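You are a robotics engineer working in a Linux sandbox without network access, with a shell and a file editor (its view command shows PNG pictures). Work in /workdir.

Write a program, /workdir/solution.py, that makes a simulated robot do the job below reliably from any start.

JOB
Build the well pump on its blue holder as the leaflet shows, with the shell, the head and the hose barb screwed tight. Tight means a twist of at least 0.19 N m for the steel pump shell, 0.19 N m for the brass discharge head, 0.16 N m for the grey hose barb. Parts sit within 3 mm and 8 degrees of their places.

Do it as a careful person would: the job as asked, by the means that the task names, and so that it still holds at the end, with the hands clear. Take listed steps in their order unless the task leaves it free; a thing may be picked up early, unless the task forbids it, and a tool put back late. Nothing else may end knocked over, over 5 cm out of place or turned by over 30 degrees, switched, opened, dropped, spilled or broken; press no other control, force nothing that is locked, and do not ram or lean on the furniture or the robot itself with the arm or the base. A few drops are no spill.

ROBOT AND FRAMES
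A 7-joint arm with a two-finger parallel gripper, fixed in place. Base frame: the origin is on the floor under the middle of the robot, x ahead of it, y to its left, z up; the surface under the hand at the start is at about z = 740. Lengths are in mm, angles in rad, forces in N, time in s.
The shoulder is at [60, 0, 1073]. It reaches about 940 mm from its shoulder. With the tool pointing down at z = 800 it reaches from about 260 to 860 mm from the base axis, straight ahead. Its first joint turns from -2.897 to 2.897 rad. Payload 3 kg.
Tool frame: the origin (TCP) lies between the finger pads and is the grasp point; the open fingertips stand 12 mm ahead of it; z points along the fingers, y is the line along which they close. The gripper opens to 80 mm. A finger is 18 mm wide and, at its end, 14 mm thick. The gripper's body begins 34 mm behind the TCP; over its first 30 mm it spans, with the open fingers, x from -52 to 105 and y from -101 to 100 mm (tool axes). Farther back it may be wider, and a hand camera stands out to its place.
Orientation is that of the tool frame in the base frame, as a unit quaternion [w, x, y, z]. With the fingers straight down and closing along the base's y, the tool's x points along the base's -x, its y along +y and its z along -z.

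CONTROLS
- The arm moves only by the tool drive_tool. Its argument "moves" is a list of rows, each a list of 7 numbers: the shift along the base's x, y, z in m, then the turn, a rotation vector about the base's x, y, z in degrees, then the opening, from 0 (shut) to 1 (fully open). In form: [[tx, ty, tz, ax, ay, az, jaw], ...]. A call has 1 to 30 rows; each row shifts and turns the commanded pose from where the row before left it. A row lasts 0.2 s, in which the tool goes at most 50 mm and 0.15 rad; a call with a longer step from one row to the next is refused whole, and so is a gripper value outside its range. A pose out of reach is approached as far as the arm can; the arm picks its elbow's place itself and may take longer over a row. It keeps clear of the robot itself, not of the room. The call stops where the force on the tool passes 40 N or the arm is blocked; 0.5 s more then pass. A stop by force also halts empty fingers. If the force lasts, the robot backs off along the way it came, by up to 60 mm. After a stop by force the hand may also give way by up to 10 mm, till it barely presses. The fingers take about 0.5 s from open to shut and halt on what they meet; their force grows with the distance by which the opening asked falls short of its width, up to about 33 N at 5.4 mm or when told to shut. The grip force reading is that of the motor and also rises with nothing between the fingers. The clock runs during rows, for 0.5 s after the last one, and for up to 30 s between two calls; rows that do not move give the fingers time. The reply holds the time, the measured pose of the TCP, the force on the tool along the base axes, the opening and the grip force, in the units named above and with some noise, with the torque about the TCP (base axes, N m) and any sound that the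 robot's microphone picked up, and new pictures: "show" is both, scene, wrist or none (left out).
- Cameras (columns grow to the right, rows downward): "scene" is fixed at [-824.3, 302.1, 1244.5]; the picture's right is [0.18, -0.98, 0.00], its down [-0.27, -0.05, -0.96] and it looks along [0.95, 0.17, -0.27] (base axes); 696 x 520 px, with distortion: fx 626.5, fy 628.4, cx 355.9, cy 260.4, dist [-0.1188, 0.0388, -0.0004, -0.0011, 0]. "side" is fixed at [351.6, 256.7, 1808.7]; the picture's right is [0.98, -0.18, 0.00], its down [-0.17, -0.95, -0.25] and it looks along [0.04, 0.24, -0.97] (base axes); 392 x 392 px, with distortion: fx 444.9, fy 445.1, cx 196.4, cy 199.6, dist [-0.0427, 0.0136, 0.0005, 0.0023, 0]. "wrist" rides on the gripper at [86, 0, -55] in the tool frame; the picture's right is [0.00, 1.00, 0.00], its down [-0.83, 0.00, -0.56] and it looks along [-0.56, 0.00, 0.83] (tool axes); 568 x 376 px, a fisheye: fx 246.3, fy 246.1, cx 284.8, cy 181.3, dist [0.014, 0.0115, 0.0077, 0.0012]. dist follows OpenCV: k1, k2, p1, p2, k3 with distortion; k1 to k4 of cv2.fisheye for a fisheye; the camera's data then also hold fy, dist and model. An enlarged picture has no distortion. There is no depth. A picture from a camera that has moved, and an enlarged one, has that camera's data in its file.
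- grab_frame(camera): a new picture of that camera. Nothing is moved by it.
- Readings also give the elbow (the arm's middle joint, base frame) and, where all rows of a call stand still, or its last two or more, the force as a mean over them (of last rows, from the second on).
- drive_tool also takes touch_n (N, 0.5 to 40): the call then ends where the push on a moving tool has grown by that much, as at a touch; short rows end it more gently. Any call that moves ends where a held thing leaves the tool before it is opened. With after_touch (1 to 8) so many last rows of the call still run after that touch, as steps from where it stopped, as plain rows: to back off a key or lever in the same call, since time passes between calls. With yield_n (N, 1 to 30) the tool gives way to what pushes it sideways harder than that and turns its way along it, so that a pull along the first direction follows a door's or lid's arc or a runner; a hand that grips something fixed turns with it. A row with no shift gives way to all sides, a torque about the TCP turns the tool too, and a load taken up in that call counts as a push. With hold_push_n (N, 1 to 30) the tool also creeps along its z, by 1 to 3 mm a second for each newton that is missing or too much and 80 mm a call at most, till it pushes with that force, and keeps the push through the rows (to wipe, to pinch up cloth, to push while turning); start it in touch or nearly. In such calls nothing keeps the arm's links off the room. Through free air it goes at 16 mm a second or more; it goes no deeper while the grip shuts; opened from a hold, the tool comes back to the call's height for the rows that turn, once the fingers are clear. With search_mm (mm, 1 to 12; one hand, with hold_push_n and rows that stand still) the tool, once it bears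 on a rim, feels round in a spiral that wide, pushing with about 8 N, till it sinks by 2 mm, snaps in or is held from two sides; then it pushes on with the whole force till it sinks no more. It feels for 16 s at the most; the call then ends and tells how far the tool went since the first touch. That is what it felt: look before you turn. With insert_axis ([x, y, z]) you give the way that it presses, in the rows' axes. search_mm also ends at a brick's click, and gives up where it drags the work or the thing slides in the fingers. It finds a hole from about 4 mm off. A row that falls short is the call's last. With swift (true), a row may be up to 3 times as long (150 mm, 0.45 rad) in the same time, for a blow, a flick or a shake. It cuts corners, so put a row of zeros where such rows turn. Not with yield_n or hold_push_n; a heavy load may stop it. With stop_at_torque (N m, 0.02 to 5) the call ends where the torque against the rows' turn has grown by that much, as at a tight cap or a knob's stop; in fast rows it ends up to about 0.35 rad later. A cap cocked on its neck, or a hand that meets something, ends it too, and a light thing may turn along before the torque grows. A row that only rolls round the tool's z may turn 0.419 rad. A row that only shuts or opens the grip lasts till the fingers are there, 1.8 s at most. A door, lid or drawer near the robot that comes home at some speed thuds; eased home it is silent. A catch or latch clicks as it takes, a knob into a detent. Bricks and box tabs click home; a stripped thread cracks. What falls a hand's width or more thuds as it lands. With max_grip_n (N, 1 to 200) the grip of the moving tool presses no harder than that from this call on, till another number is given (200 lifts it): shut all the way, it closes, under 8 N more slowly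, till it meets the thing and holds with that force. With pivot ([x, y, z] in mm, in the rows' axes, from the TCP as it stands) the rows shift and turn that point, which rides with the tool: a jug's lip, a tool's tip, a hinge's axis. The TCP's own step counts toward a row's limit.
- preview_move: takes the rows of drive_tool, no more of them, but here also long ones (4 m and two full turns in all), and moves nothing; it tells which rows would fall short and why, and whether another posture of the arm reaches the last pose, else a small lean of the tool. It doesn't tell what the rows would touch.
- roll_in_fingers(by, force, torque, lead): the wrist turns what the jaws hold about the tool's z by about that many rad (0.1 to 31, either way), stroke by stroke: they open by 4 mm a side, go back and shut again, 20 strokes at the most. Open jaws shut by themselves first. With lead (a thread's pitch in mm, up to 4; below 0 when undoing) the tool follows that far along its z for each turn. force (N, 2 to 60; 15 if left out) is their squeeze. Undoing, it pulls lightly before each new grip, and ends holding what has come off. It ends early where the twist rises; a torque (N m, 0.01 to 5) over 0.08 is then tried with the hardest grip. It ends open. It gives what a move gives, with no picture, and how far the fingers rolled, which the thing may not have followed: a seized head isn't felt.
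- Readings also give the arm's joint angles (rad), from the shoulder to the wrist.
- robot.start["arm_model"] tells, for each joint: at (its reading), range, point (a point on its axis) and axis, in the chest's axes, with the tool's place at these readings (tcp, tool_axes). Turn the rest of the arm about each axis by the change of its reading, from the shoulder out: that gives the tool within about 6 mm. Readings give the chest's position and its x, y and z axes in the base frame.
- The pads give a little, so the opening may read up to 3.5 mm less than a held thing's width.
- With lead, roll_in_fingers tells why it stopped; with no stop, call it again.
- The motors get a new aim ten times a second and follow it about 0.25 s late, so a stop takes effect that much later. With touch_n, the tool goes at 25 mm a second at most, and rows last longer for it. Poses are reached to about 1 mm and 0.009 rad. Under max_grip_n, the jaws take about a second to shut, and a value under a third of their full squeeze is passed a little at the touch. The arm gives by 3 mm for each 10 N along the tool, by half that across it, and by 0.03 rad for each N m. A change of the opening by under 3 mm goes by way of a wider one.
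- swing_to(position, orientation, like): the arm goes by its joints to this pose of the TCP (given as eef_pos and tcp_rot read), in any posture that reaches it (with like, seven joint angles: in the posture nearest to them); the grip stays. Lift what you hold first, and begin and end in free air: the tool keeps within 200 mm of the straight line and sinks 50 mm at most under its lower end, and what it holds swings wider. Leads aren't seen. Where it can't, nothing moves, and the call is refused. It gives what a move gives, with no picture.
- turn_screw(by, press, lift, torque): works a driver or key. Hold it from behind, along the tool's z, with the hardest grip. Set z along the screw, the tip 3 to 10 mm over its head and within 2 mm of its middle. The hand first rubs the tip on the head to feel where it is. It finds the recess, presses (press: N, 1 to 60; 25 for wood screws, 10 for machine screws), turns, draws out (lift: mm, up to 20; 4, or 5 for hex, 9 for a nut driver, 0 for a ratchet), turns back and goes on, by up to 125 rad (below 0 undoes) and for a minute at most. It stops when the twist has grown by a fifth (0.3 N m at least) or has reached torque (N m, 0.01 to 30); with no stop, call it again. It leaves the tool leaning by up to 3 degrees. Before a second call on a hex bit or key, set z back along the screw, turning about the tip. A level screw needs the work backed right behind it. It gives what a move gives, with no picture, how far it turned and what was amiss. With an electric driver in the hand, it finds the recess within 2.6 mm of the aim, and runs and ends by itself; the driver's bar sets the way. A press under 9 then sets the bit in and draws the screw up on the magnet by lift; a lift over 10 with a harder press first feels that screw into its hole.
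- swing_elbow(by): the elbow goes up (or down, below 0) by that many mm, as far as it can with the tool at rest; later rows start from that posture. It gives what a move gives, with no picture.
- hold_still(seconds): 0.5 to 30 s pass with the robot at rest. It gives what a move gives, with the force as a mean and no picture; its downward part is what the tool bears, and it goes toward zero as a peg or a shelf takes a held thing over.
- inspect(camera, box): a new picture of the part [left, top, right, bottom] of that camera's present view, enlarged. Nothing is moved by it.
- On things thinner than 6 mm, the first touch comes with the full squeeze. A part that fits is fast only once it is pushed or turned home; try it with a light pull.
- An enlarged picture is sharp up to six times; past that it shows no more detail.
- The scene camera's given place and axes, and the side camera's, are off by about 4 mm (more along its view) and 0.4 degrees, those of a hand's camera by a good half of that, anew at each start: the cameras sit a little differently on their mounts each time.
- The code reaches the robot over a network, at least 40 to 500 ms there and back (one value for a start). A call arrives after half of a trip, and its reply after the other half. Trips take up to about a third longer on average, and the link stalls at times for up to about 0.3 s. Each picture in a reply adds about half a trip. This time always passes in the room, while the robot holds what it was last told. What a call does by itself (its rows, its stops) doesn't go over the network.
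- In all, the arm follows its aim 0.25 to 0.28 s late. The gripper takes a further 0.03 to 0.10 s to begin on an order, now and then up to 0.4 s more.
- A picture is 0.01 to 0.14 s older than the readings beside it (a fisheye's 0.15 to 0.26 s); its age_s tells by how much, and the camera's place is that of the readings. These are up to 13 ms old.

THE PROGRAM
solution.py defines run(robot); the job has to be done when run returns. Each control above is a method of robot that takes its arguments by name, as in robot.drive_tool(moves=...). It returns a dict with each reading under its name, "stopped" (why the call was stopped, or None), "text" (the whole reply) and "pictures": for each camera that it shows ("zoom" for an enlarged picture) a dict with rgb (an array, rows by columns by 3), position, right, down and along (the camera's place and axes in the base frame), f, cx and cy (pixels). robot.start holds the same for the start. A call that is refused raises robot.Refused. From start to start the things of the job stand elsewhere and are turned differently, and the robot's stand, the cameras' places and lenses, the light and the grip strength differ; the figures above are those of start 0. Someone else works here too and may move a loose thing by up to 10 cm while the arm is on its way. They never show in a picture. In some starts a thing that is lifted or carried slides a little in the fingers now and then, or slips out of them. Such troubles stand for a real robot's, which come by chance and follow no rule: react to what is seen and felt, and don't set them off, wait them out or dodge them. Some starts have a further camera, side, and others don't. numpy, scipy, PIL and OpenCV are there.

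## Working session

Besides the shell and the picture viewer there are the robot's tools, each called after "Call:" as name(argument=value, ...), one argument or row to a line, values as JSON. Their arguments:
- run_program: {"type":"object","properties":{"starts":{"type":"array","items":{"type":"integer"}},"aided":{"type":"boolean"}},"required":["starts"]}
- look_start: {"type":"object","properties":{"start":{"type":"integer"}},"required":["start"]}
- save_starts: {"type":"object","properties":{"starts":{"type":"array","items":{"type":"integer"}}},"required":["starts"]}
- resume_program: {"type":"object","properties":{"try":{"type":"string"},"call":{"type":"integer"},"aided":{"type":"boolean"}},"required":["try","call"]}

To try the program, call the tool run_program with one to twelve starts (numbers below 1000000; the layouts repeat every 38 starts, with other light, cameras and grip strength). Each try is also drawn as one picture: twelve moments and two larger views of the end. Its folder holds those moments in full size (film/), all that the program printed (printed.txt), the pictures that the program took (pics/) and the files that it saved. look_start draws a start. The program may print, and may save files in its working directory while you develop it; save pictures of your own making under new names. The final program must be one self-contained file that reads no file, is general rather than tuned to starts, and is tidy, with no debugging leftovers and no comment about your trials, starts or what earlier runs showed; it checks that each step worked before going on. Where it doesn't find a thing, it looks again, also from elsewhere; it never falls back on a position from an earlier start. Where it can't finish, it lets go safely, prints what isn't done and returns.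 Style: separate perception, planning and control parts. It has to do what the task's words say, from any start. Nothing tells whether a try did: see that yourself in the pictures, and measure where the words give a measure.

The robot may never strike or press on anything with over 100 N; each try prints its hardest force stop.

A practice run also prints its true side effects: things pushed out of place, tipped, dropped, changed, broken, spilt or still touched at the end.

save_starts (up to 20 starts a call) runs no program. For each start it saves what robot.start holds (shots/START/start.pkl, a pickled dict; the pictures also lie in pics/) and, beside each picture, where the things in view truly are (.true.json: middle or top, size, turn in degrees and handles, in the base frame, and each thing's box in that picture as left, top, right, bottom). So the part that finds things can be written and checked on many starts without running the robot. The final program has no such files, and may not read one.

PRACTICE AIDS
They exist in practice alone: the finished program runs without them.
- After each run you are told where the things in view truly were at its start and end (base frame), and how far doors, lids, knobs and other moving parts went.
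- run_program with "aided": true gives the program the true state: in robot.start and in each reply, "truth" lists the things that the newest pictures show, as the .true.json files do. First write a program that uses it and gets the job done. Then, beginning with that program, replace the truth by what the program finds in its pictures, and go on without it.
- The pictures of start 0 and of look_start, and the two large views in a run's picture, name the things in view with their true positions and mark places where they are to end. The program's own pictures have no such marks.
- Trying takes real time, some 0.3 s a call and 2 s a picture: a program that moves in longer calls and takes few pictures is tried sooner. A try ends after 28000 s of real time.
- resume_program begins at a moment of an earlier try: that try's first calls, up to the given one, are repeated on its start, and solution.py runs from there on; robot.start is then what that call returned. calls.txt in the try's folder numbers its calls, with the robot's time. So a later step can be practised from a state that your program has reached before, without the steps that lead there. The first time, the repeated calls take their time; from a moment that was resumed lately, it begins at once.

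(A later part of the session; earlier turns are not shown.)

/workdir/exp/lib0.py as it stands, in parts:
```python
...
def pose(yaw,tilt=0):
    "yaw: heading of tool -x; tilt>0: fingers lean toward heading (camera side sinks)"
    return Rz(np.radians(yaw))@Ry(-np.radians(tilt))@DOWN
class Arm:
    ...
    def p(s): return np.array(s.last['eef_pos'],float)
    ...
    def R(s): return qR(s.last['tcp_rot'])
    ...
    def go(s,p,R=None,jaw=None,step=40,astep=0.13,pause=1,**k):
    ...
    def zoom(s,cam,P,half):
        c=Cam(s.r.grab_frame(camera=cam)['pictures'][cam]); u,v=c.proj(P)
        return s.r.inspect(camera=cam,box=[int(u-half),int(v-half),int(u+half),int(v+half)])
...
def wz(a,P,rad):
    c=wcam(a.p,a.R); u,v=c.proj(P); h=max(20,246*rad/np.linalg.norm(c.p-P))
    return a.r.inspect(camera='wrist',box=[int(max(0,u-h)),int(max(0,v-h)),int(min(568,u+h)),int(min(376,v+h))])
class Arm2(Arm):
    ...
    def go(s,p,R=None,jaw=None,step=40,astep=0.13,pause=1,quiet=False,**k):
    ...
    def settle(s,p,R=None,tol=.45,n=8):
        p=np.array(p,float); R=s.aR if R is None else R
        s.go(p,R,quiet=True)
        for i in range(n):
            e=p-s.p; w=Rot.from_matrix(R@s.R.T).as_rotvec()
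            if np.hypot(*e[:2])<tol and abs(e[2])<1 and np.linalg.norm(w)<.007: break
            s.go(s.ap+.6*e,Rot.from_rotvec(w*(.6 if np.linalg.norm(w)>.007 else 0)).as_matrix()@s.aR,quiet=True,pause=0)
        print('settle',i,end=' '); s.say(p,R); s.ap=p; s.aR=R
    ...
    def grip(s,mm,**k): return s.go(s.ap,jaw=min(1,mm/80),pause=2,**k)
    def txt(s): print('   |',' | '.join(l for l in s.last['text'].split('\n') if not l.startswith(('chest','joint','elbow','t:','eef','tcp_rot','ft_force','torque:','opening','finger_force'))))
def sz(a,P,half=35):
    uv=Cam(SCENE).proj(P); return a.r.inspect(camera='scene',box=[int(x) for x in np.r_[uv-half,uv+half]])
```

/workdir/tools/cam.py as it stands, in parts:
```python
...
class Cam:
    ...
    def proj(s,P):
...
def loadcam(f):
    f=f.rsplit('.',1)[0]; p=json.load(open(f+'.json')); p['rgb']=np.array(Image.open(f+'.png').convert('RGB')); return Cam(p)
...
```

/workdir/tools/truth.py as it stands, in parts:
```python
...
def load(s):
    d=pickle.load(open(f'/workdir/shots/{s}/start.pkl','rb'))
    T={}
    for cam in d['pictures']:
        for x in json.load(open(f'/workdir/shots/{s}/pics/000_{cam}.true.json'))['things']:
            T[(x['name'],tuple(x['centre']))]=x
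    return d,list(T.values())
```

View /tmp/a.png

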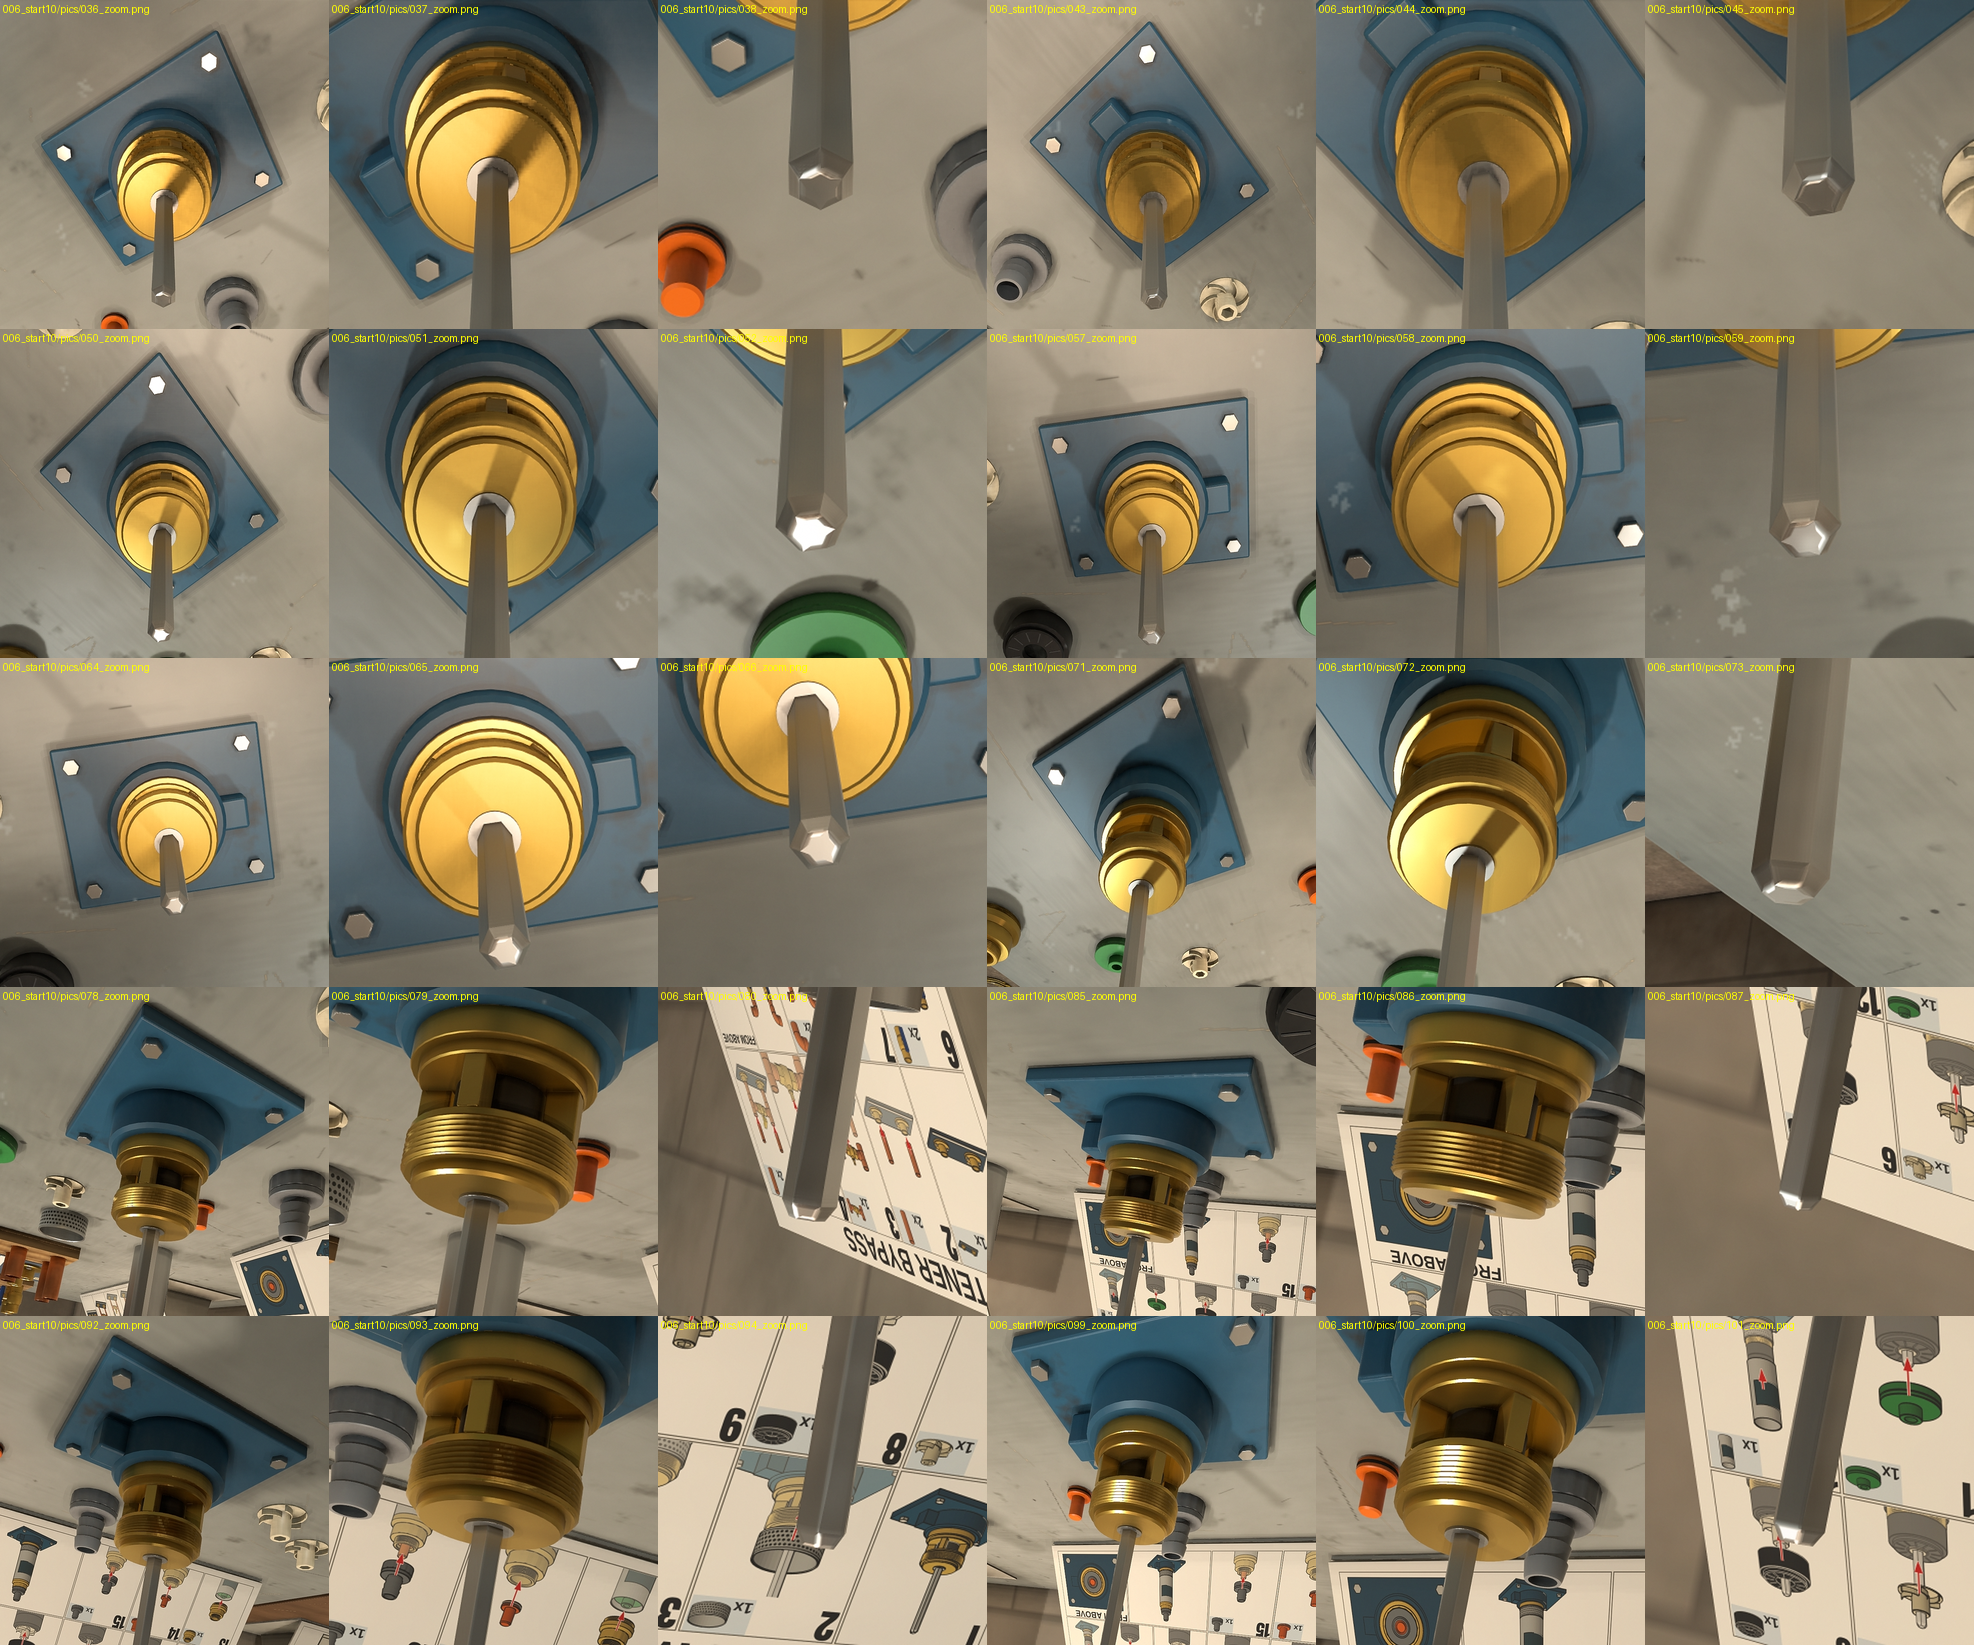

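```bash
cd /workdir; cat > tools/cal10.py <<'E'
import sys; sys.path.insert(0,'/workdir/tools')
from cam import *
from scipy.optimize import least_squares
from scipy.spatial.transform import Rotation as Rot
import copy,glob
def cal(c,x):
    d=copy.copy(c); d.p=c.p+np.array(x[:3])@c.R; d.R=Rot.from_rotvec(x[3:6]).as_matrix()@c.R; return d
def grad(rgb,s):
    im=cv2.GaussianBlur(np.log(rgb.astype(np.float32)+20),(0,0),s)
    return cv2.Sobel(im,-1,1,0,scale=1/8),cv2.Sobel(im,-1,0,1,scale=1/8)
def samp(im,uv):
    sh=uv.shape[:-1]; uv=uv.reshape(-1,2).astype(np.float32); n=len(uv); w=1000; pad=(-n)%w
    uv=np.r_[uv,np.zeros((pad,2),np.float32)].reshape(-1,w,2)
    o=cv2.remap(im,uv[...,0],uv[...,1],cv2.INTER_LINEAR); return o.reshape(-1,*o.shape[2:])[:n].reshape(*sh,*o.shape[2:])
def normals(c,P,T):
    uv=c.proj(P); d=c.proj(P+.01*T)-uv; n=np.stack([-d[...,1],d[...,0]],-1); return uv,n/np.linalg.norm(n,axis=-1,keepdims=True)
def search(g,uv,n,L):
    o=np.arange(-L,L+.01,.5); q=uv[:,None]+o[None,:,None]*n[:,None]
    e=np.linalg.norm(samp(g[0],q)*n[:,None,:1]+samp(g[1],q)*n[:,None,1:],axis=-1)
    pk=(e[:,1:-1]>=e[:,2:])&(e[:,1:-1]>e[:,:-2]); s=np.where(pk,e[:,1:-1]*np.exp(-.5*(o[1:-1]/(L*.6))**2),0)
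    i=s.argmax(1)+1; k=np.arange(len(i)); a,b,c=e[k,i-1],e[k,i],e[k,i+1]
    off=o[i]+.25*(a-c)/np.minimum(a-2*b+c,-1e-9)
    return np.where(s.max(1)>0,off,0),s.max(1)
def circle(c,r,z,a0=0,a1=360,n=40):
    a=np.radians(np.linspace(a0,a1,n,endpoint=False)); 
    return np.c_[c[0]+r*np.cos(a),c[1]+r*np.sin(a),np.full(n,z)],np.c_[-np.sin(a),np.cos(a),0*a]
def poly(V,n=4):
    V=np.array(V); W=np.roll(V,-1,0); t=(np.arange(n)+.5)/n*.7+.15
    P=V[:,None]+(W-V)[:,None]*t[None,:,None]; T=np.repeat((W-V)[:,None],n,1); T=T/np.linalg.norm(T,axis=-1,keepdims=True)
    return P.reshape(-1,3),T.reshape(-1,3)
E
python3 - <<'E'
import sys; sys.path.insert(0,'tools')
from cal10 import *
fs=sorted(glob.glob('runs/006_start10/pics/*zoom.png')); C=[loadcam(f) for f in fs]; G=[grad(c.rgb,1.0) for c in C]
def model(x,c):
    hx,hy,a,zw,zt,bx,by,zb,rb,rw,ab=x[6:17]; R=Rot.from_rotvec([0,0,a]).as_matrix(); o=np.array([hx,hy,0]); out=[]
    for sx in(-1,1):
        for sy in (-1,1):
            an=np.radians(np.arange(6)*60)+ab
            out.append(poly(np.c_[sx*bx+rb*np.cos(an),sy*by+rb*np.sin(an),np.full(6,zb)],2))
    out.append(circle([0,0],rw,zw,n=40))
    P=np.concatenate([p for p,t in out])@R.T+o; T=np.concatenate([t for p,t in out])@R.T
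    return P,T
x=np.array([0,2.7,2.1,-.0045,-.0018,-.0014,315.5,539.2,0,815.5,906,49,37,752,4.6,7,0.])
for L in (10,8,5,3,2,2):
    obs=[]
    for c,g in zip(C,G):
        P,T=model(x,c); uv,n=normals(cal(c,x),P,T); off,s=search(g,uv,n,L)
        ok=(s>.03)&(uv>8).all(1)&(uv<560).all(1); obs.append((ok,n,uv+off[:,None]*n))
    def res(x): return np.r_[np.concatenate([((cal(c,x).proj(model(x,c)[0])-q)*n).sum(1)[ok] for c,(ok,n,q) in zip(C,obs)]),x[10]-906]
    r=least_squares(res,x,loss='cauchy',f_scale=max(.5,L/4),x_scale=[1,1,1,.01,.01,.01,1,1,.01,1,1,1,1,1,1,1,.1]); x=r.x
    print(L,np.round(x,4).tolist(),np.median(abs(r.fun)),len(r.fun))
print(np.sqrt(np.diag(np.linalg.inv(r.jac.T@r.jac))).round(4))
np.save('/tmp/x10.npy',x)
for c,(ok,n,q) in zip(C,obs):
    d=cal(c,x).proj(model(x,c)[0])-q; e=(d*n).sum(1); g=ok&(abs(e)<1.5)
    if g.sum()>10: print(g.sum(),np.linalg.lstsq(n[g],e[g],rcond=None)[0].round(2),round(c.f[0]/np.linalg.norm(c.p-[315,539,800]),1))
E
```

```text
10 [0.0309, 2.0013, 2.7772, -0.0032, -0.0024, -0.0007, 315.5604, 539.4704, 0.0009, 815.2066, 906.0, 49.0183, 36.906, 751.6412, 4.7588, 6.9229, 0.0107] 0.6624569301582899 1310
8 [-0.0258, 2.0243, 2.8589, -0.0033, -0.0026, -0.0007, 315.5687, 539.4779, 0.0005, 815.2632, 906.0, 48.9861, 36.9113, 751.6905, 4.7573, 6.9317, 0.0101] 0.6010314061033254 1293
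5 [-0.0968, 2.1692, 2.8985, -0.0038, -0.0029, -0.0005, 315.5782, 539.4644, 0.0007, 815.3504, 906.0, 48.9741, 36.913, 751.7686, 4.7443, 6.9301, 0.0102] 0.5355123495339547 1257
3 [-0.1732, 2.2646, 2.8968, -0.0041, -0.0032, -0.0002, 315.5856, 539.4451, 0.0009, 815.3941, 906.0, 48.9801, 36.917, 751.8054, 4.7376, 6.926, 0.0103] 0.4748395819025613 1186
2 [-0.2242, 2.3169, 2.8119, -0.0043, -0.0033, -0.0003, 315.5679, 539.4329, 0.001, 815.4045, 906.0, 49.0091, 36.9401, 751.797, 4.754, 6.9262, 0.0119] 0.4267831938599747 1123
2 [-0.2271, 2.3164, 2.7921, -0.0043, -0.0033, -0.0003, 315.5603, 539.4297, 0.0011, 815.4044, 906.0, 49.0132, 36.9486, 751.7905, 4.7621, 6.9275, 0.0081] 0.41257115834035873 1113
[1.427e-01 2.237e-01 1.472e-01 8.000e-04 6.000e-04 5.000e-04 2.680e-02
 2.860e-02 9.000e-04 8.490e-02 1.000e+00 5.070e-02 4.880e-02 9.480e-02
 3.280e-02 1.720e-02 3.100e-02]
79 [-0.05  0.1 ] 3.1
44 [-0.55 -0.1 ] 5.8
56 [0.8  0.89] 3.1
11 [1.75 1.73] 5.8
67 [ 0.03 -0.52] 3.1
33 [-0.09 -0.66] 5.8
79 [-0.15 -0.35] 3.1
23 [0.58 0.39] 5.8
77 [0.05 0.27] 3.4
50 [-0.02  0.62] 6.2
32 [-0.22  0.03] 7.3
69 [-0.2   0.37] 2.9
32 [-0.1   0.77] 5.5
68 [0.87 0.08] 3.0
36 [ 0.8  -0.15] 6.1
66 [0.33 0.06] 2.9
26 [ 0.37 -0.12] 6.0
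72 [-0.    0.01] 3.0
34 [-0.83 -0.16] 6.0
75 [0.1  0.15] 2.8
36 [-0.17 -0.1 ] 4.9
```

```bash
cd /workdir; cat >> tools/cal10.py <<'E'
def side_view(c,xy,rmax,z0,z1,s=12):
    v=c.p[:2]-xy; v/=np.linalg.norm(v); u=np.array([-v[1],v[0]])
    r,z=np.meshgrid(np.arange(-rmax,rmax,1/s),np.arange(z1,z0,-1/s))
    return samp(c.rgb,c.proj(np.stack([xy[0]+r*u[0],xy[1]+r*u[1],z],-1)))
def rz_map(cs,xy,rmax,z0,z1,s=10,sig=1.,arc=(-100,100)):
    r,z=np.meshgrid(np.arange(0.05,rmax,1/s),np.arange(z1,z0,-1/s)); acc=np.zeros(r.shape); cnt=np.zeros(r.shape)+1e-6
    for c in cs:
        g=grad(c.rgb,sig); a0=np.arctan2(*(c.p[:2]-xy)[::-1])
        for a in a0+np.radians(np.linspace(*arc,25)):
            P=np.stack([xy[0]+r*np.cos(a),xy[1]+r*np.sin(a),z],-1); uv,n=normals(c,P,np.array([-np.sin(a),np.cos(a),0]))
            e=np.linalg.norm(samp(g[0],uv)*n[...,:1]+samp(g[1],uv)*n[...,1:],axis=-1)
            ok=(uv>2).all(-1)&(uv[...,0]<c.rgb.shape[1]-2)&(uv[...,1]<c.rgb.shape[0]-2)
            acc+=np.log(e+.01)*ok; cnt+=ok
    m=np.where(cnt>10,acc/cnt,np.log(.01)); m=(m-np.percentile(m[cnt>10],20)); m=np.clip(m/m.max(),0,1)
    im=cv2.applyColorMap((m*255).astype(np.uint8),cv2.COLORMAP_INFERNO)[...,::-1].copy()
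    from scipy.ndimage import maximum_filter
    pk=np.argwhere((m==maximum_filter(m,7))&(m>.55)); L=sorted([(round(float(z[i,j]),1),round(float(r[i,j]),1),round(float(m[i,j]),2)) for i,j in pk])
    return grid(im,0,z1,s),L
def grid(im,r0,z1,s,step=5):
    im=im.copy(); h,w=im.shape[:2]
    for z in range(int(z1//step*step),0,-step):
        y=int((z1-z)*s)
        if y>=h: break
        im[y,::4]=(0,255,255); cv2.putText(im,str(z),(0,y),0,.4,(255,255,255))
    for r in range(int(np.ceil(r0/step)*step),1000,step):
        x=int((r-r0)*s)
        if x>=w: break
        im[::4,x]=(0,255,255); cv2.putText(im,str(r),(x,10),0,.4,(255,255,255))
    return im
E
python3 - <<'E'
import sys; sys.path.insert(0,'tools')
from cal10 import *
x=np.load('/tmp/x10.npy'); H=x[6:8]
C=[cal(loadcam(f),x) for f in sorted(glob.glob('runs/006_start10/pics/*zoom.png'))]
im,L=rz_map([c for i,c in enumerate(C) if i%3==1],H,38,742,822,s=12); print(L)
c=cal(loadcam('runs/006_start10/pics/086_zoom.png'),x); print(c.p)
b=grid(side_view(c,H,38,742,822),-38,822,12)
c=cal(loadcam('runs/006_start10/pics/087_zoom.png'),x); 
d=grid(side_view(c,H,10,872,912,24),-10,912,24,2)
Image.fromarray(np.hstack([im,b,d])).save('/tmp/a.png')
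E
```

```text
[(747.7, 32.8, 0.56), (748.7, 33.0, 0.56), (749.2, 33.0, 0.55), (749.9, 33.0, 0.55), (768.6, 33.0, 0.56), (770.7, 27.0, 0.83), (772.3, 27.1, 0.72), (776.6, 23.8, 0.66), (777.2, 24.0, 0.7), (777.8, 24.1, 0.68), (778.2, 26.8, 0.91), (778.5, 24.1, 0.68), (778.7, 26.8, 0.97), (779.1, 24.1, 0.72), (780.2, 24.2, 0.7), (782.2, 24.3, 0.75), (782.9, 24.1, 0.77), (794.7, 0.1, 0.57), (795.6, 0.1, 0.71), (796.4, 0.3, 0.64), (797.4, 0.6, 0.6), (797.4, 1.1, 0.55), (798.1, 23.9, 0.77), (799.9, 24.1, 0.75), (800.3, 24.2, 0.77), (800.4, 2.5, 0.58), (801.2, 24.4, 0.69), (801.9, 24.4, 0.7), (802.8, 24.5, 0.64), (803.5, 24.5, 0.65), (803.9, 19.9, 0.57), (804.0, 0.1, 0.59), (804.2, 19.3, 0.56), (804.3, 20.0, 0.56), (804.9, 24.4, 0.63), (805.0, 19.6, 0.6), (805.6, 20.2, 0.66), (805.7, 24.1, 0.63), (805.8, 0.1, 0.57), (805.9, 0.7, 0.6), (806.3, 24.2, 0.67), (807.2, 20.2, 0.71), (807.3, 19.9, 0.69), (807.3, 24.2, 0.69), (807.8, 24.2, 0.75), (808.7, 20.4, 0.74), (808.7, 23.0, 0.7), (808.8, 24.2, 0.73), (809.3, 24.2, 0.81), (809.5, 20.5, 0.76), (810.3, 20.6, 0.8), (810.7, 23.2, 0.87), (811.2, 20.7, 0.71), (812.3, 20.8, 0.66), (813.1, 6.6, 0.58), (813.1, 19.6, 0.57), (813.5, 20.7, 0.79), (814.2, 4.0, 0.79), (814.6, 6.8, 0.93), (814.6, 19.7, 0.87), (815.4, 7.0, 1.0), (815.6, 4.3, 0.82), (816.2, 4.4, 0.7), (817.7, 4.4, 0.6)]
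[213.05120125 329.49422506 841.59972157]
```

View /tmp/a.png

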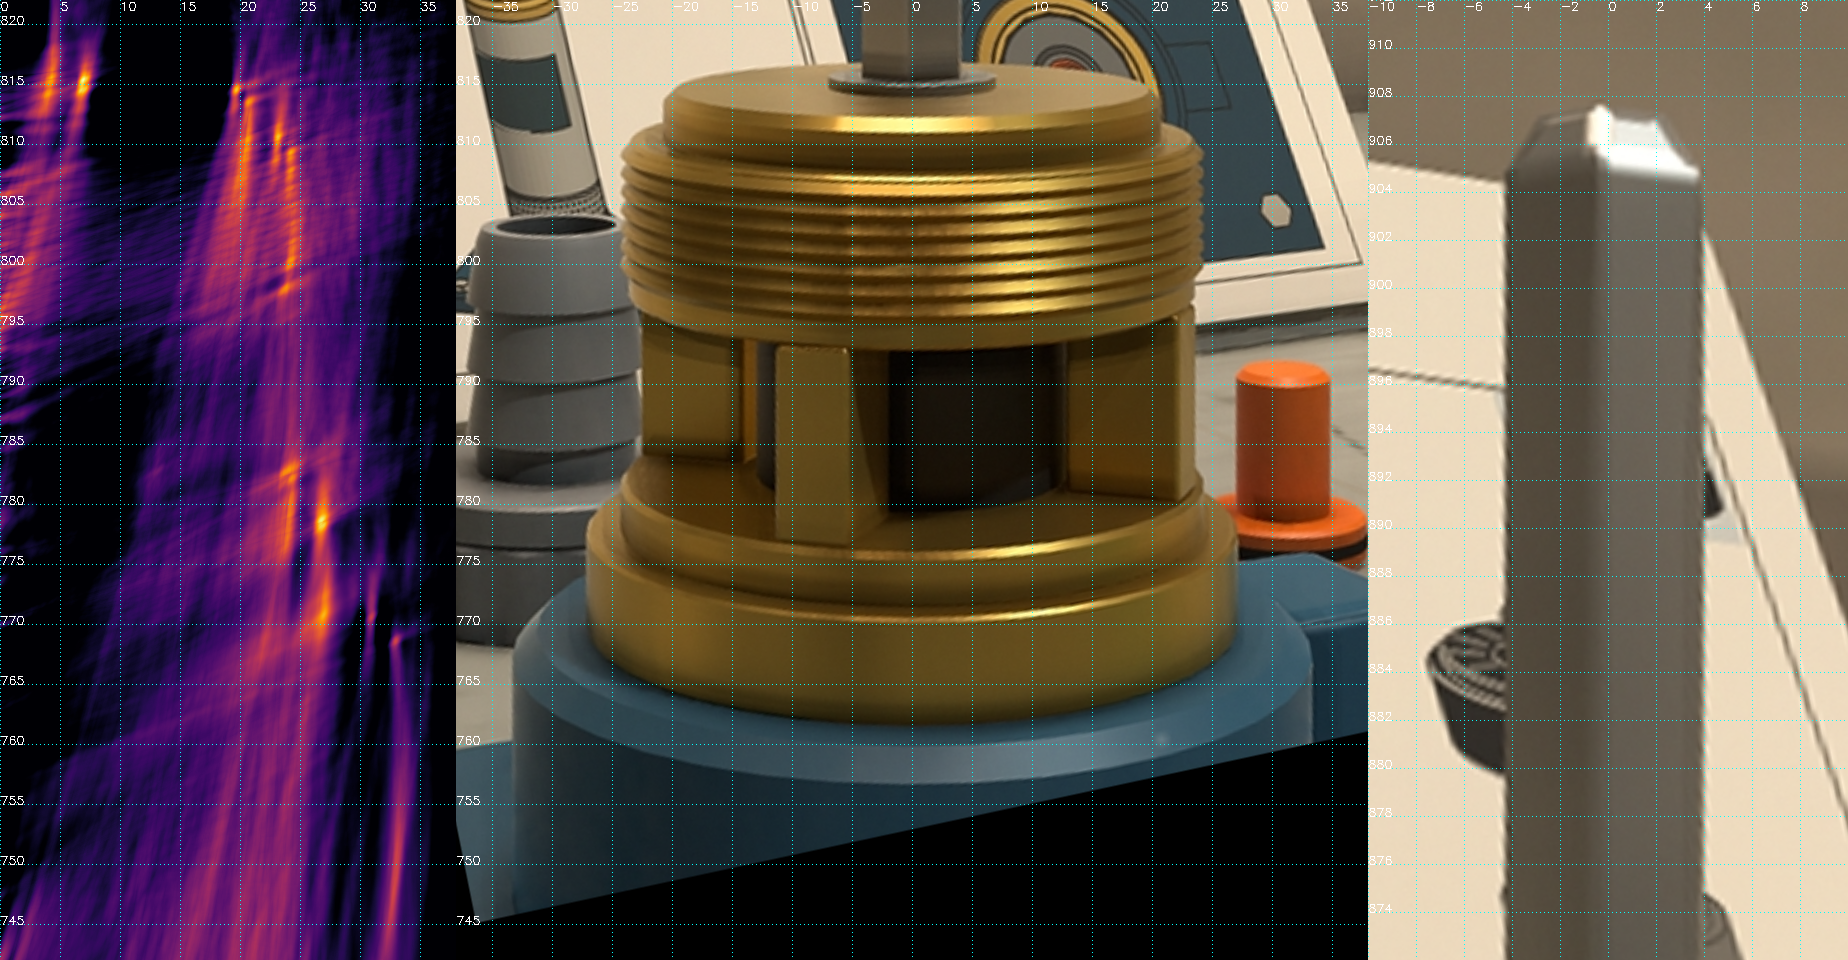

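```bash
cd /workdir; python3 - <<'E'
import sys; sys.path.insert(0,'tools')
from cal10 import *
x=np.load('/tmp/x10.npy')
P={'screen':((564,541),['064','066'],'067',(26.5,762)),'imp':((475,516),['072','074'],'075',(18,741)),'bear':((434,443),['080','082'],'083',(23.5,750)),'pop':((411,627),['088'],'089',(10.5,745)),'barb':((323,652),['094'],'095',(19.5,758)),'head':((347,356),['100','102'],'103',(25.5,754)),'diff':((217,442),['108','110'],'111',(23.5,760))}
rows=[]
for k,(xy,ws,sc,_) in P.items():
    xy=np.array(xy,float)
    C=[cal(loadcam(f'runs/005_start10/pics/{f}_zoom.png'),x) for f in ws]
    for c in C: c.p[2]-=.6
    im,L=rz_map(C,xy,30,738,788,s=10,arc=(-180,180)); print(k,L)
    s=loadcam(f'runs/005_start10/pics/{sc}_zoom.png')
    rows.append(np.hstack([im,grid(side_view(s,xy+[-5.5,7]*np.ones(2),35,728,778,10),-35,778,10)]))
rows.append(rows[0]*0)
Image.fromarray(np.vstack([np.hstack(rows[i:i+2]) for i in range(0,8,2)])).save('/tmp/a.png')
E
```

```text
screen [(738.1, 0.8, 0.6), (738.1, 21.1, 0.58), (738.1, 21.5, 0.57), (738.9, 24.9, 0.91), (739.2, 1.9, 0.98), (739.6, 24.1, 0.86), (739.8, 23.5, 0.89), (740.0, 25.4, 1.0), (740.6, 24.8, 0.94), (740.7, 23.1, 0.83), (740.8, 24.0, 0.87), (741.5, 23.3, 0.84), (741.7, 0.1, 0.65), (741.9, 24.3, 0.96), (742.4, 23.4, 0.91), (742.6, 20.6, 0.66), (742.7, 22.0, 0.77), (743.1, 21.4, 0.77), (743.7, 22.4, 0.82), (744.3, 21.0, 0.75), (744.3, 22.0, 0.85), (744.5, 19.4, 0.69), (744.8, 21.4, 0.78), (745.1, 20.3, 0.74), (745.7, 20.6, 0.8), (746.2, 19.2, 0.63), (756.7, 27.6, 0.59), (760.1, 28.0, 0.64), (760.5, 25.6, 0.56), (761.1, 26.4, 0.63), (762.2, 25.2, 0.81), (762.4, 23.7, 0.57), (762.4, 24.5, 0.82), (770.9, 0.1, 0.55), (776.1, 0.1, 0.62)]
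imp [(738.1, 0.6, 0.8), (738.2, 7.7, 0.59), (738.3, 16.9, 0.63), (738.5, 6.0, 0.68), (738.5, 7.0, 0.64), (738.5, 17.5, 0.67), (738.8, 0.1, 0.8), (738.9, 6.3, 0.69), (738.9, 7.0, 0.65), (739.0, 7.4, 0.65), (739.0, 17.1, 0.64), (739.1, 17.5, 0.66), (739.6, 5.5, 0.56), (739.6, 18.4, 0.66), (739.7, 7.5, 0.61), (739.8, 6.0, 0.59), (739.8, 6.9, 0.67), (740.0, 18.5, 0.66), (740.2, 9.2, 0.56), (740.2, 17.3, 0.65), (740.3, 18.0, 0.64), (740.8, 7.3, 0.58), (740.9, 17.3, 0.58), (741.0, 18.8, 0.72), (741.5, 8.2, 0.61), (741.6, 19.4, 0.77), (741.7, 10.5, 0.57), (741.8, 8.9, 0.59), (741.9, 17.1, 0.61), (742.2, 8.1, 0.62), (742.4, 10.6, 0.57), (742.6, 7.6, 0.56), (742.6, 8.4, 0.63), (742.8, 16.4, 0.63), (743.0, 19.9, 0.67), (743.3, 15.9, 0.59), (743.4, 16.8, 0.57), (743.6, 9.2, 0.63), (743.7, 10.4, 0.55), (743.8, 7.7, 0.56), (743.9, 16.3, 0.58), (744.1, 8.5, 0.59), (744.5, 17.0, 0.56), (744.6, 15.4, 0.68), (745.1, 8.7, 0.57), (745.1, 10.6, 0.61), (745.3, 14.8, 0.62), (745.3, 15.9, 0.56), (745.6, 14.4, 0.62), (745.8, 16.2, 0.55), (746.0, 13.7, 0.72), (746.1, 10.8, 0.56), (746.2, 14.8, 0.55), (746.6, 13.1, 0.62), (746.7, 8.8, 0.64), (746.8, 14.0, 0.65), (747.2, 13.8, 0.67), (747.6, 9.7, 0.6), (747.7, 12.3, 0.57), (747.8, 13.2, 0.64), (748.4, 9.8, 0.64), (748.6, 12.7, 0.66), (748.9, 10.8, 0.62), (749.1, 12.2, 0.63), (749.1, 14.2, 0.59), (749.4, 9.5, 0.6), (749.6, 11.4, 0.61), (749.9, 10.7, 0.66), (750.1, 14.2, 0.56), (750.2, 12.7, 0.57), (750.5, 14.0, 0.57), (750.6, 9.7, 0.57), (750.7, 11.2, 0.59), (751.1, 12.0, 0.56), (751.4, 13.4, 0.6), (752.2, 12.6, 0.66), (753.3, 12.0, 0.6), (753.8, 12.6, 0.55), (754.0, 11.2, 0.57), (756.3, 0.3, 0.62), (756.7, 0.6, 0.68), (756.8, 1.7, 0.57), (757.2, 0.1, 0.69), (757.7, 0.7, 0.66), (758.2, 0.1, 0.56), (759.0, 2.1, 0.66), (760.6, 5.7, 0.57), (761.0, 5.3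, 0.55), (764.8, 0.1, 1.0), (776.3, 29.2, 0.56), (777.6, 0.1, 0.7), (780.1, 0.1, 0.66), (780.5, 0.1, 0.71)]
bear [(747.4, 26.6, 0.6), (748.0, 26.3, 0.59), (749.1, 25.1, 0.76), (753.7, 0.1, 0.57), (755.3, 1.3, 0.61), (756.0, 0.1, 0.92), (757.7, 0.1, 0.88), (759.5, 10.0, 0.65), (759.7, 4.0, 0.56), (760.1, 4.2, 0.55), (760.6, 4.0, 0.59), (766.5, 0.2, 1.0)]
pop [(738.9, 8.9, 0.56), (739.4, 9.2, 0.55), (739.6, 9.9, 0.55), (740.0, 10.6, 0.6), (740.8, 10.5, 0.64), (741.2, 9.7, 0.57), (741.4, 10.6, 0.64), (741.8, 10.8, 0.65), (742.4, 10.9, 0.64), (743.4, 10.6, 0.57), (743.5, 11.6, 0.66), (743.8, 10.5, 0.57), (743.9, 11.7, 0.66), (744.9, 11.5, 0.62), (754.8, 0.1, 0.77), (769.7, 0.1, 1.0)]
barb [(739.6, 0.1, 0.63), (774.2, 0.1, 1.0), (782.4, 0.1, 0.57), (785.5, 7.1, 0.96)]
head [(740.8, 24.9, 0.56), (741.8, 25.1, 0.59), (742.7, 25.2, 0.65), (743.8, 25.5, 0.64), (744.8, 25.8, 0.62), (745.5, 26.2, 0.63), (746.5, 26.3, 0.57), (747.7, 26.2, 0.6), (752.7, 28.6, 0.55), (753.3, 18.3, 0.6), (754.3, 18.9, 0.63), (756.4, 0.1, 0.72), (757.1, 1.9, 0.61), (757.8, 1.2, 0.59), (758.1, 0.1, 0.62), (759.0, 0.1, 0.67), (759.1, 22.0, 0.55), (759.5, 22.1, 0.56), (761.1, 22.1, 0.56), (764.9, 8.5, 0.62), (765.4, 9.6, 0.57), (765.5, 8.0, 0.68), (765.6, 0.1, 0.74), (765.9, 7.5, 0.58), (766.1, 8.9, 0.62), (766.6, 8.2, 0.58), (767.0, 7.8, 0.56), (770.0, 11.4, 0.6), (770.3, 13.8, 0.59), (770.8, 14.0, 0.6), (770.9, 0.1, 0.95), (770.9, 13.2, 0.63), (771.4, 13.5, 0.61), (771.6, 12.5, 0.68), (772.0, 14.4, 0.6), (772.3, 11.8, 0.61), (772.5, 13.2, 0.67), (773.1, 11.1, 0.61), (773.2, 12.6, 0.6), (773.3, 10.7, 0.58), (773.6, 10.3, 0.59), (773.9, 0.6, 0.8), (774.0, 11.9, 0.63), (774.1, 9.9, 0.6), (774.4, 0.1, 1.0), (774.4, 11.5, 0.61), (774.6, 1.4, 0.67), (775.1, 0.7, 0.78), (775.1, 10.8, 0.57), (775.4, 9.6, 0.56),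 (775.5, 8.3, 0.55), (775.6, 0.1, 0.73), (776.1, 8.8, 0.57), (776.9, 8.3, 0.61), (777.2, 16.5, 0.56), (777.3, 4.6, 0.63), (778.4, 3.6, 0.6), (778.4, 6.4, 0.66), (778.4, 17.2, 0.55), (779.0, 6.9, 0.63), (779.0, 16.5, 0.62), (779.5, 4.7, 0.56), (779.9, 7.7, 0.55), (779.9, 15.2, 0.61), (780.9, 18.5, 0.56), (781.8, 0.1, 0.71), (781.8, 17.3, 0.63), (782.6, 0.1, 0.78), (782.6, 16.1, 0.82), (783.2, 10.3, 0.63), (783.3, 15.2, 0.65), (783.9, 11.1, 0.68), (786.6, 9.7, 0.57)]
diff [(757.1, 0.2, 0.61), (757.5, 0.8, 0.61), (763.5, 21.1, 0.65), (769.9, 0.1, 1.0), (771.2, 0.4, 0.57), (775.2, 0.1, 0.98), (787.2, 0.1, 0.63)]
```

View /tmp/a.png

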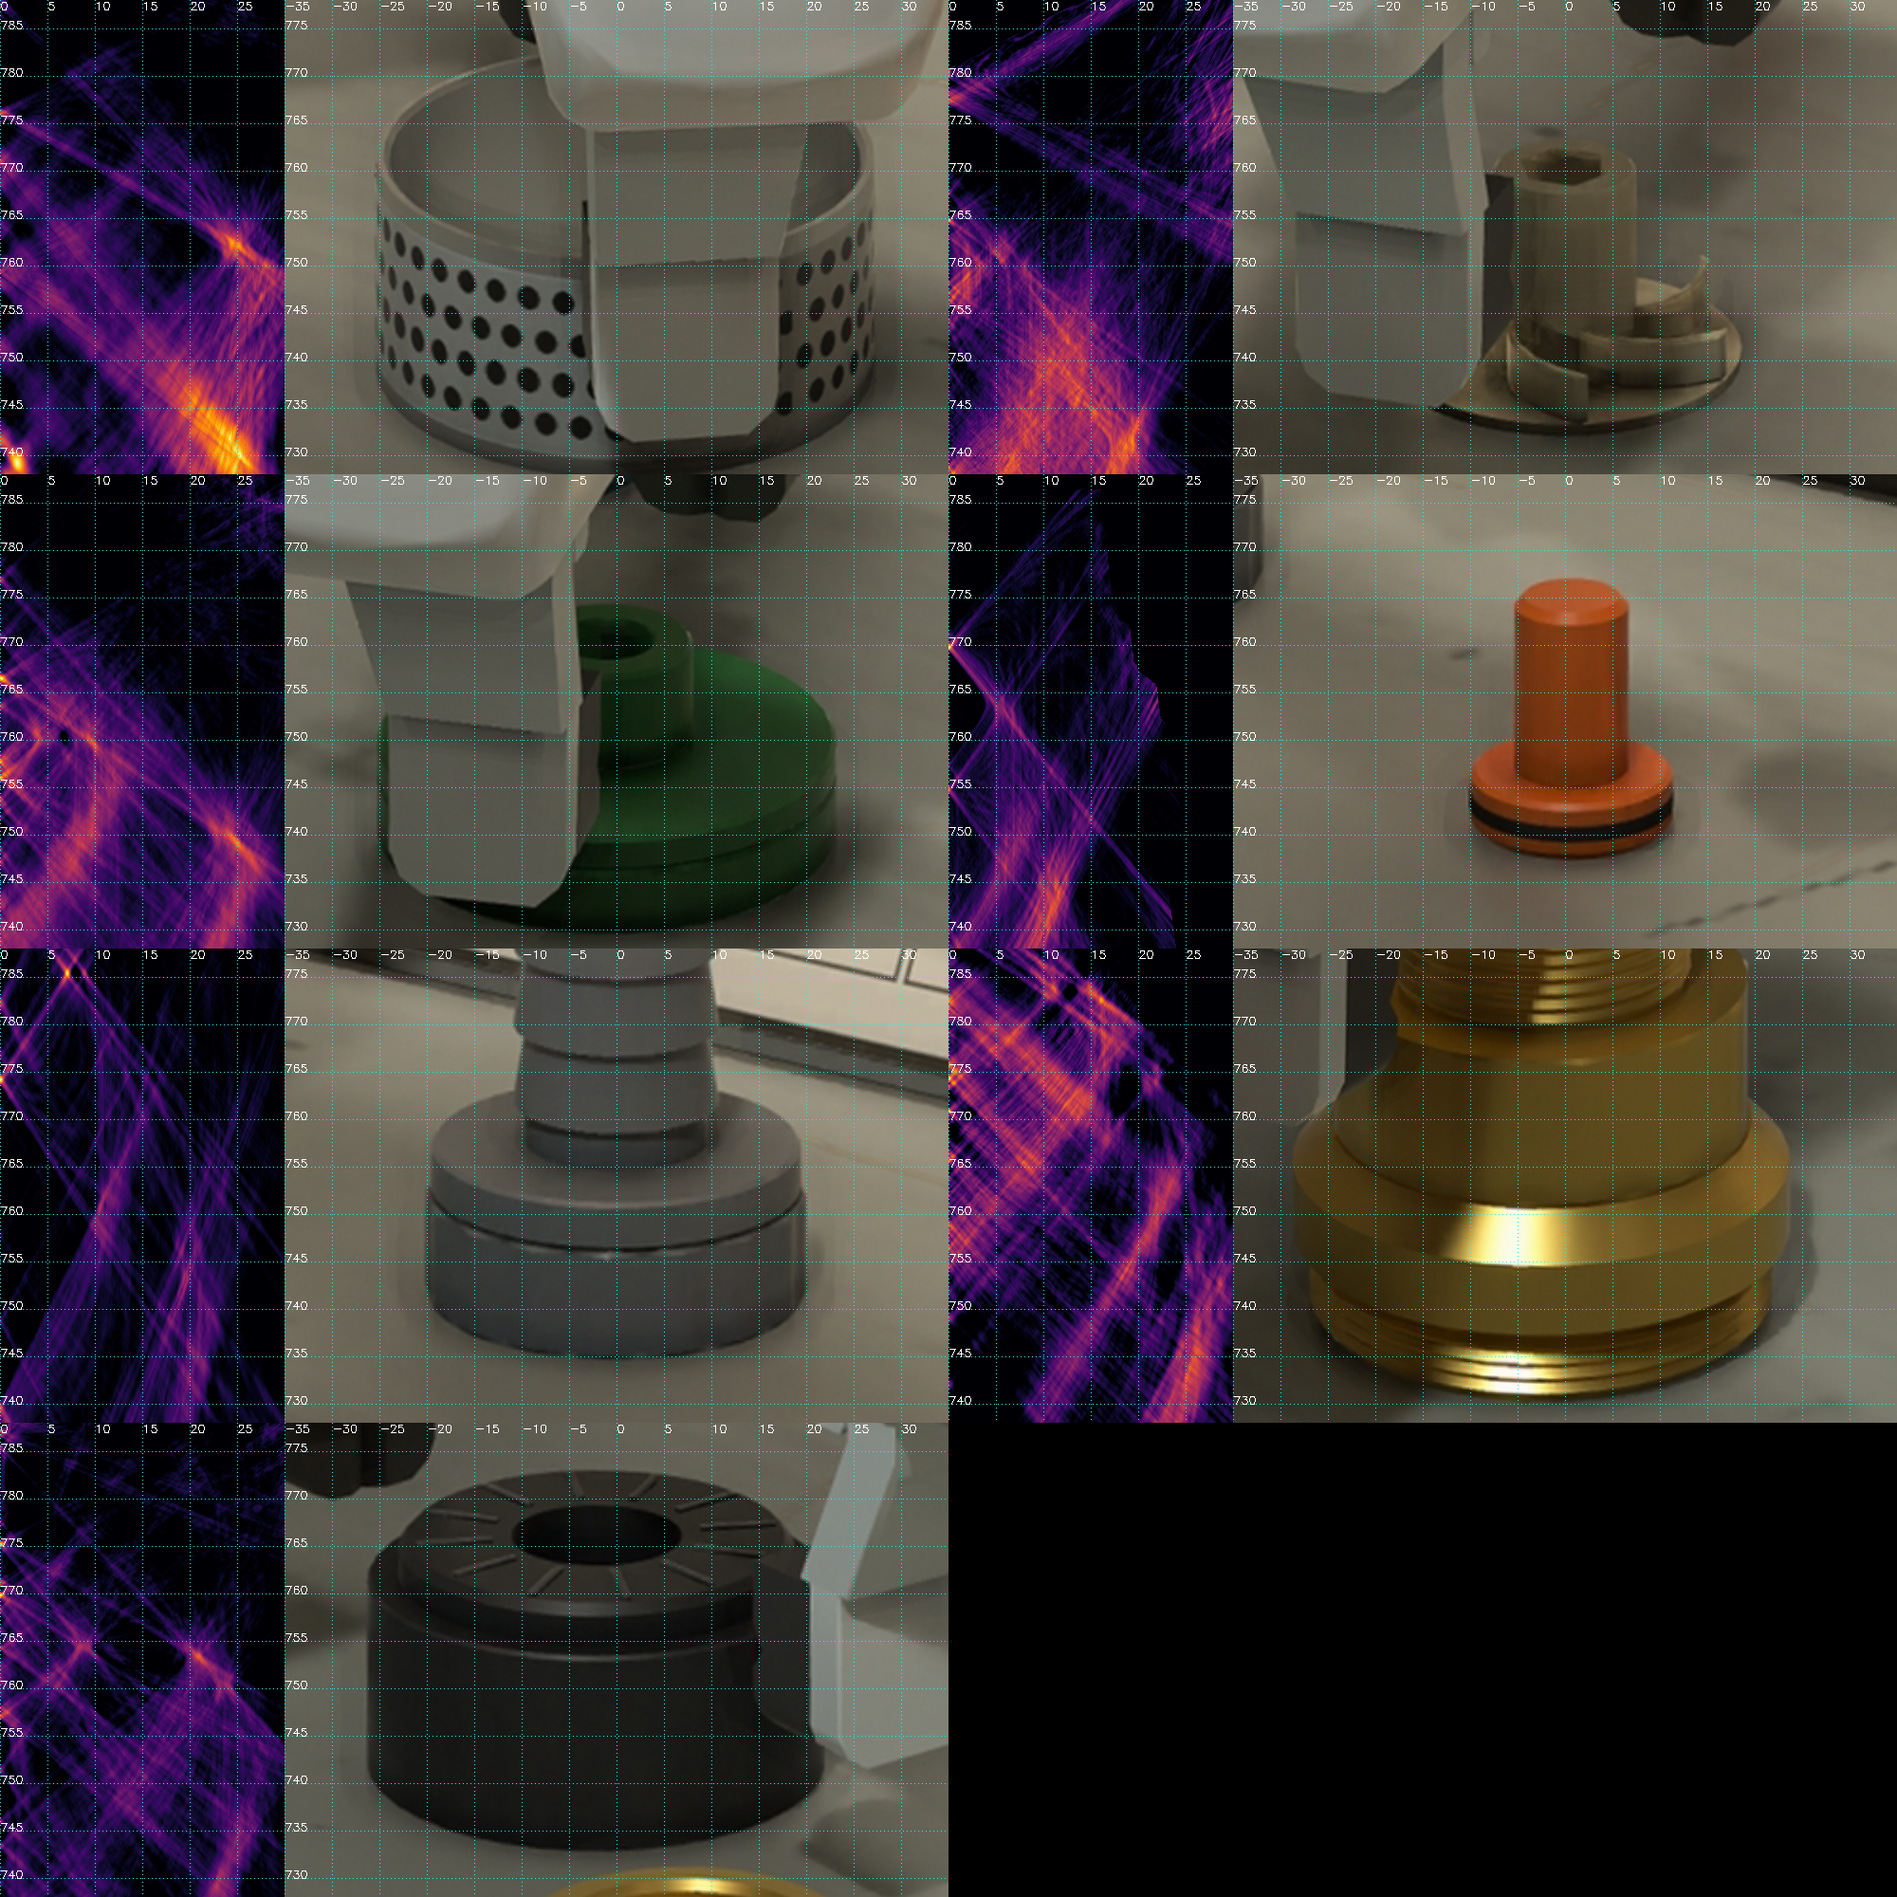

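```bash
cd /workdir; cat >> exp/lib0.py <<'E'
H=np.array([315.55,539.4])
def pick(a,xy,yaw,zg,w,force=None):
    a.go([*a.ap[:2],max(a.ap[2],990)],quiet=True); a.go([*xy,990],pose(yaw),jaw=min(1,(w+16)/80),quiet=True); a.go([*xy,740+zg+35],quiet=True)
    a.settle([*xy,740+zg],n=4); k={} if force is None else dict(max_grip_n=force)
    a.grip(0,**k); off=a.R.T@(np.array([*xy,740])-a.p); off[1]=0; print('off',off)
    a.go([*xy,740+zg+40],quiet=True); wz(a,a.p,35); a.go([*xy,1000+zg],quiet=True); return off
def over(a,off,z,yaw=60):
    R=pose(yaw); p=np.array([*H,z])-R@off
    a.go([*p[:2],a.ap[2]],R,quiet=True); a.settle(p,R,n=6)
def drop(a,off,w,zlow,zstart=910):
    over(a,off,zstart); wz(a,a.p+[0,0,-15],35)
    a.go([*a.ap[:2],zlow],touch_n=5,step=3); a.txt(); sz(a,[*H,850],50)
    a.grip(w+8); a.txt(); a.go([*a.ap[:2],960],quiet=True); sz(a,[*H,830],40); wz(a,np.array([*H,830]),45)
E
cat exp/lib0.py - > solution.py <<'E'
def run(robot):
    global SCENE; SCENE=robot.start['pictures']['scene']
    a=Arm2(robot)
    off=pick(a,(564,541),60,26,53,15); drop(a,off,53,876)
    for (ip,iy),(dp,dy) in zip([((475,516),80),((203,561),12),((142,591),56),((72,427),60)],[((217,442),110),((134,318),60),((62,346),60),((75,527),60)]):
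        off=pick(a,ip,iy,20,14); drop(a,off,14,876)
        off=pick(a,dp,dy,22,47); drop(a,off,47,876)
    off=pick(a,(434,443),60,23,16); drop(a,off,16,900)
E
```

```text
(no output)
```

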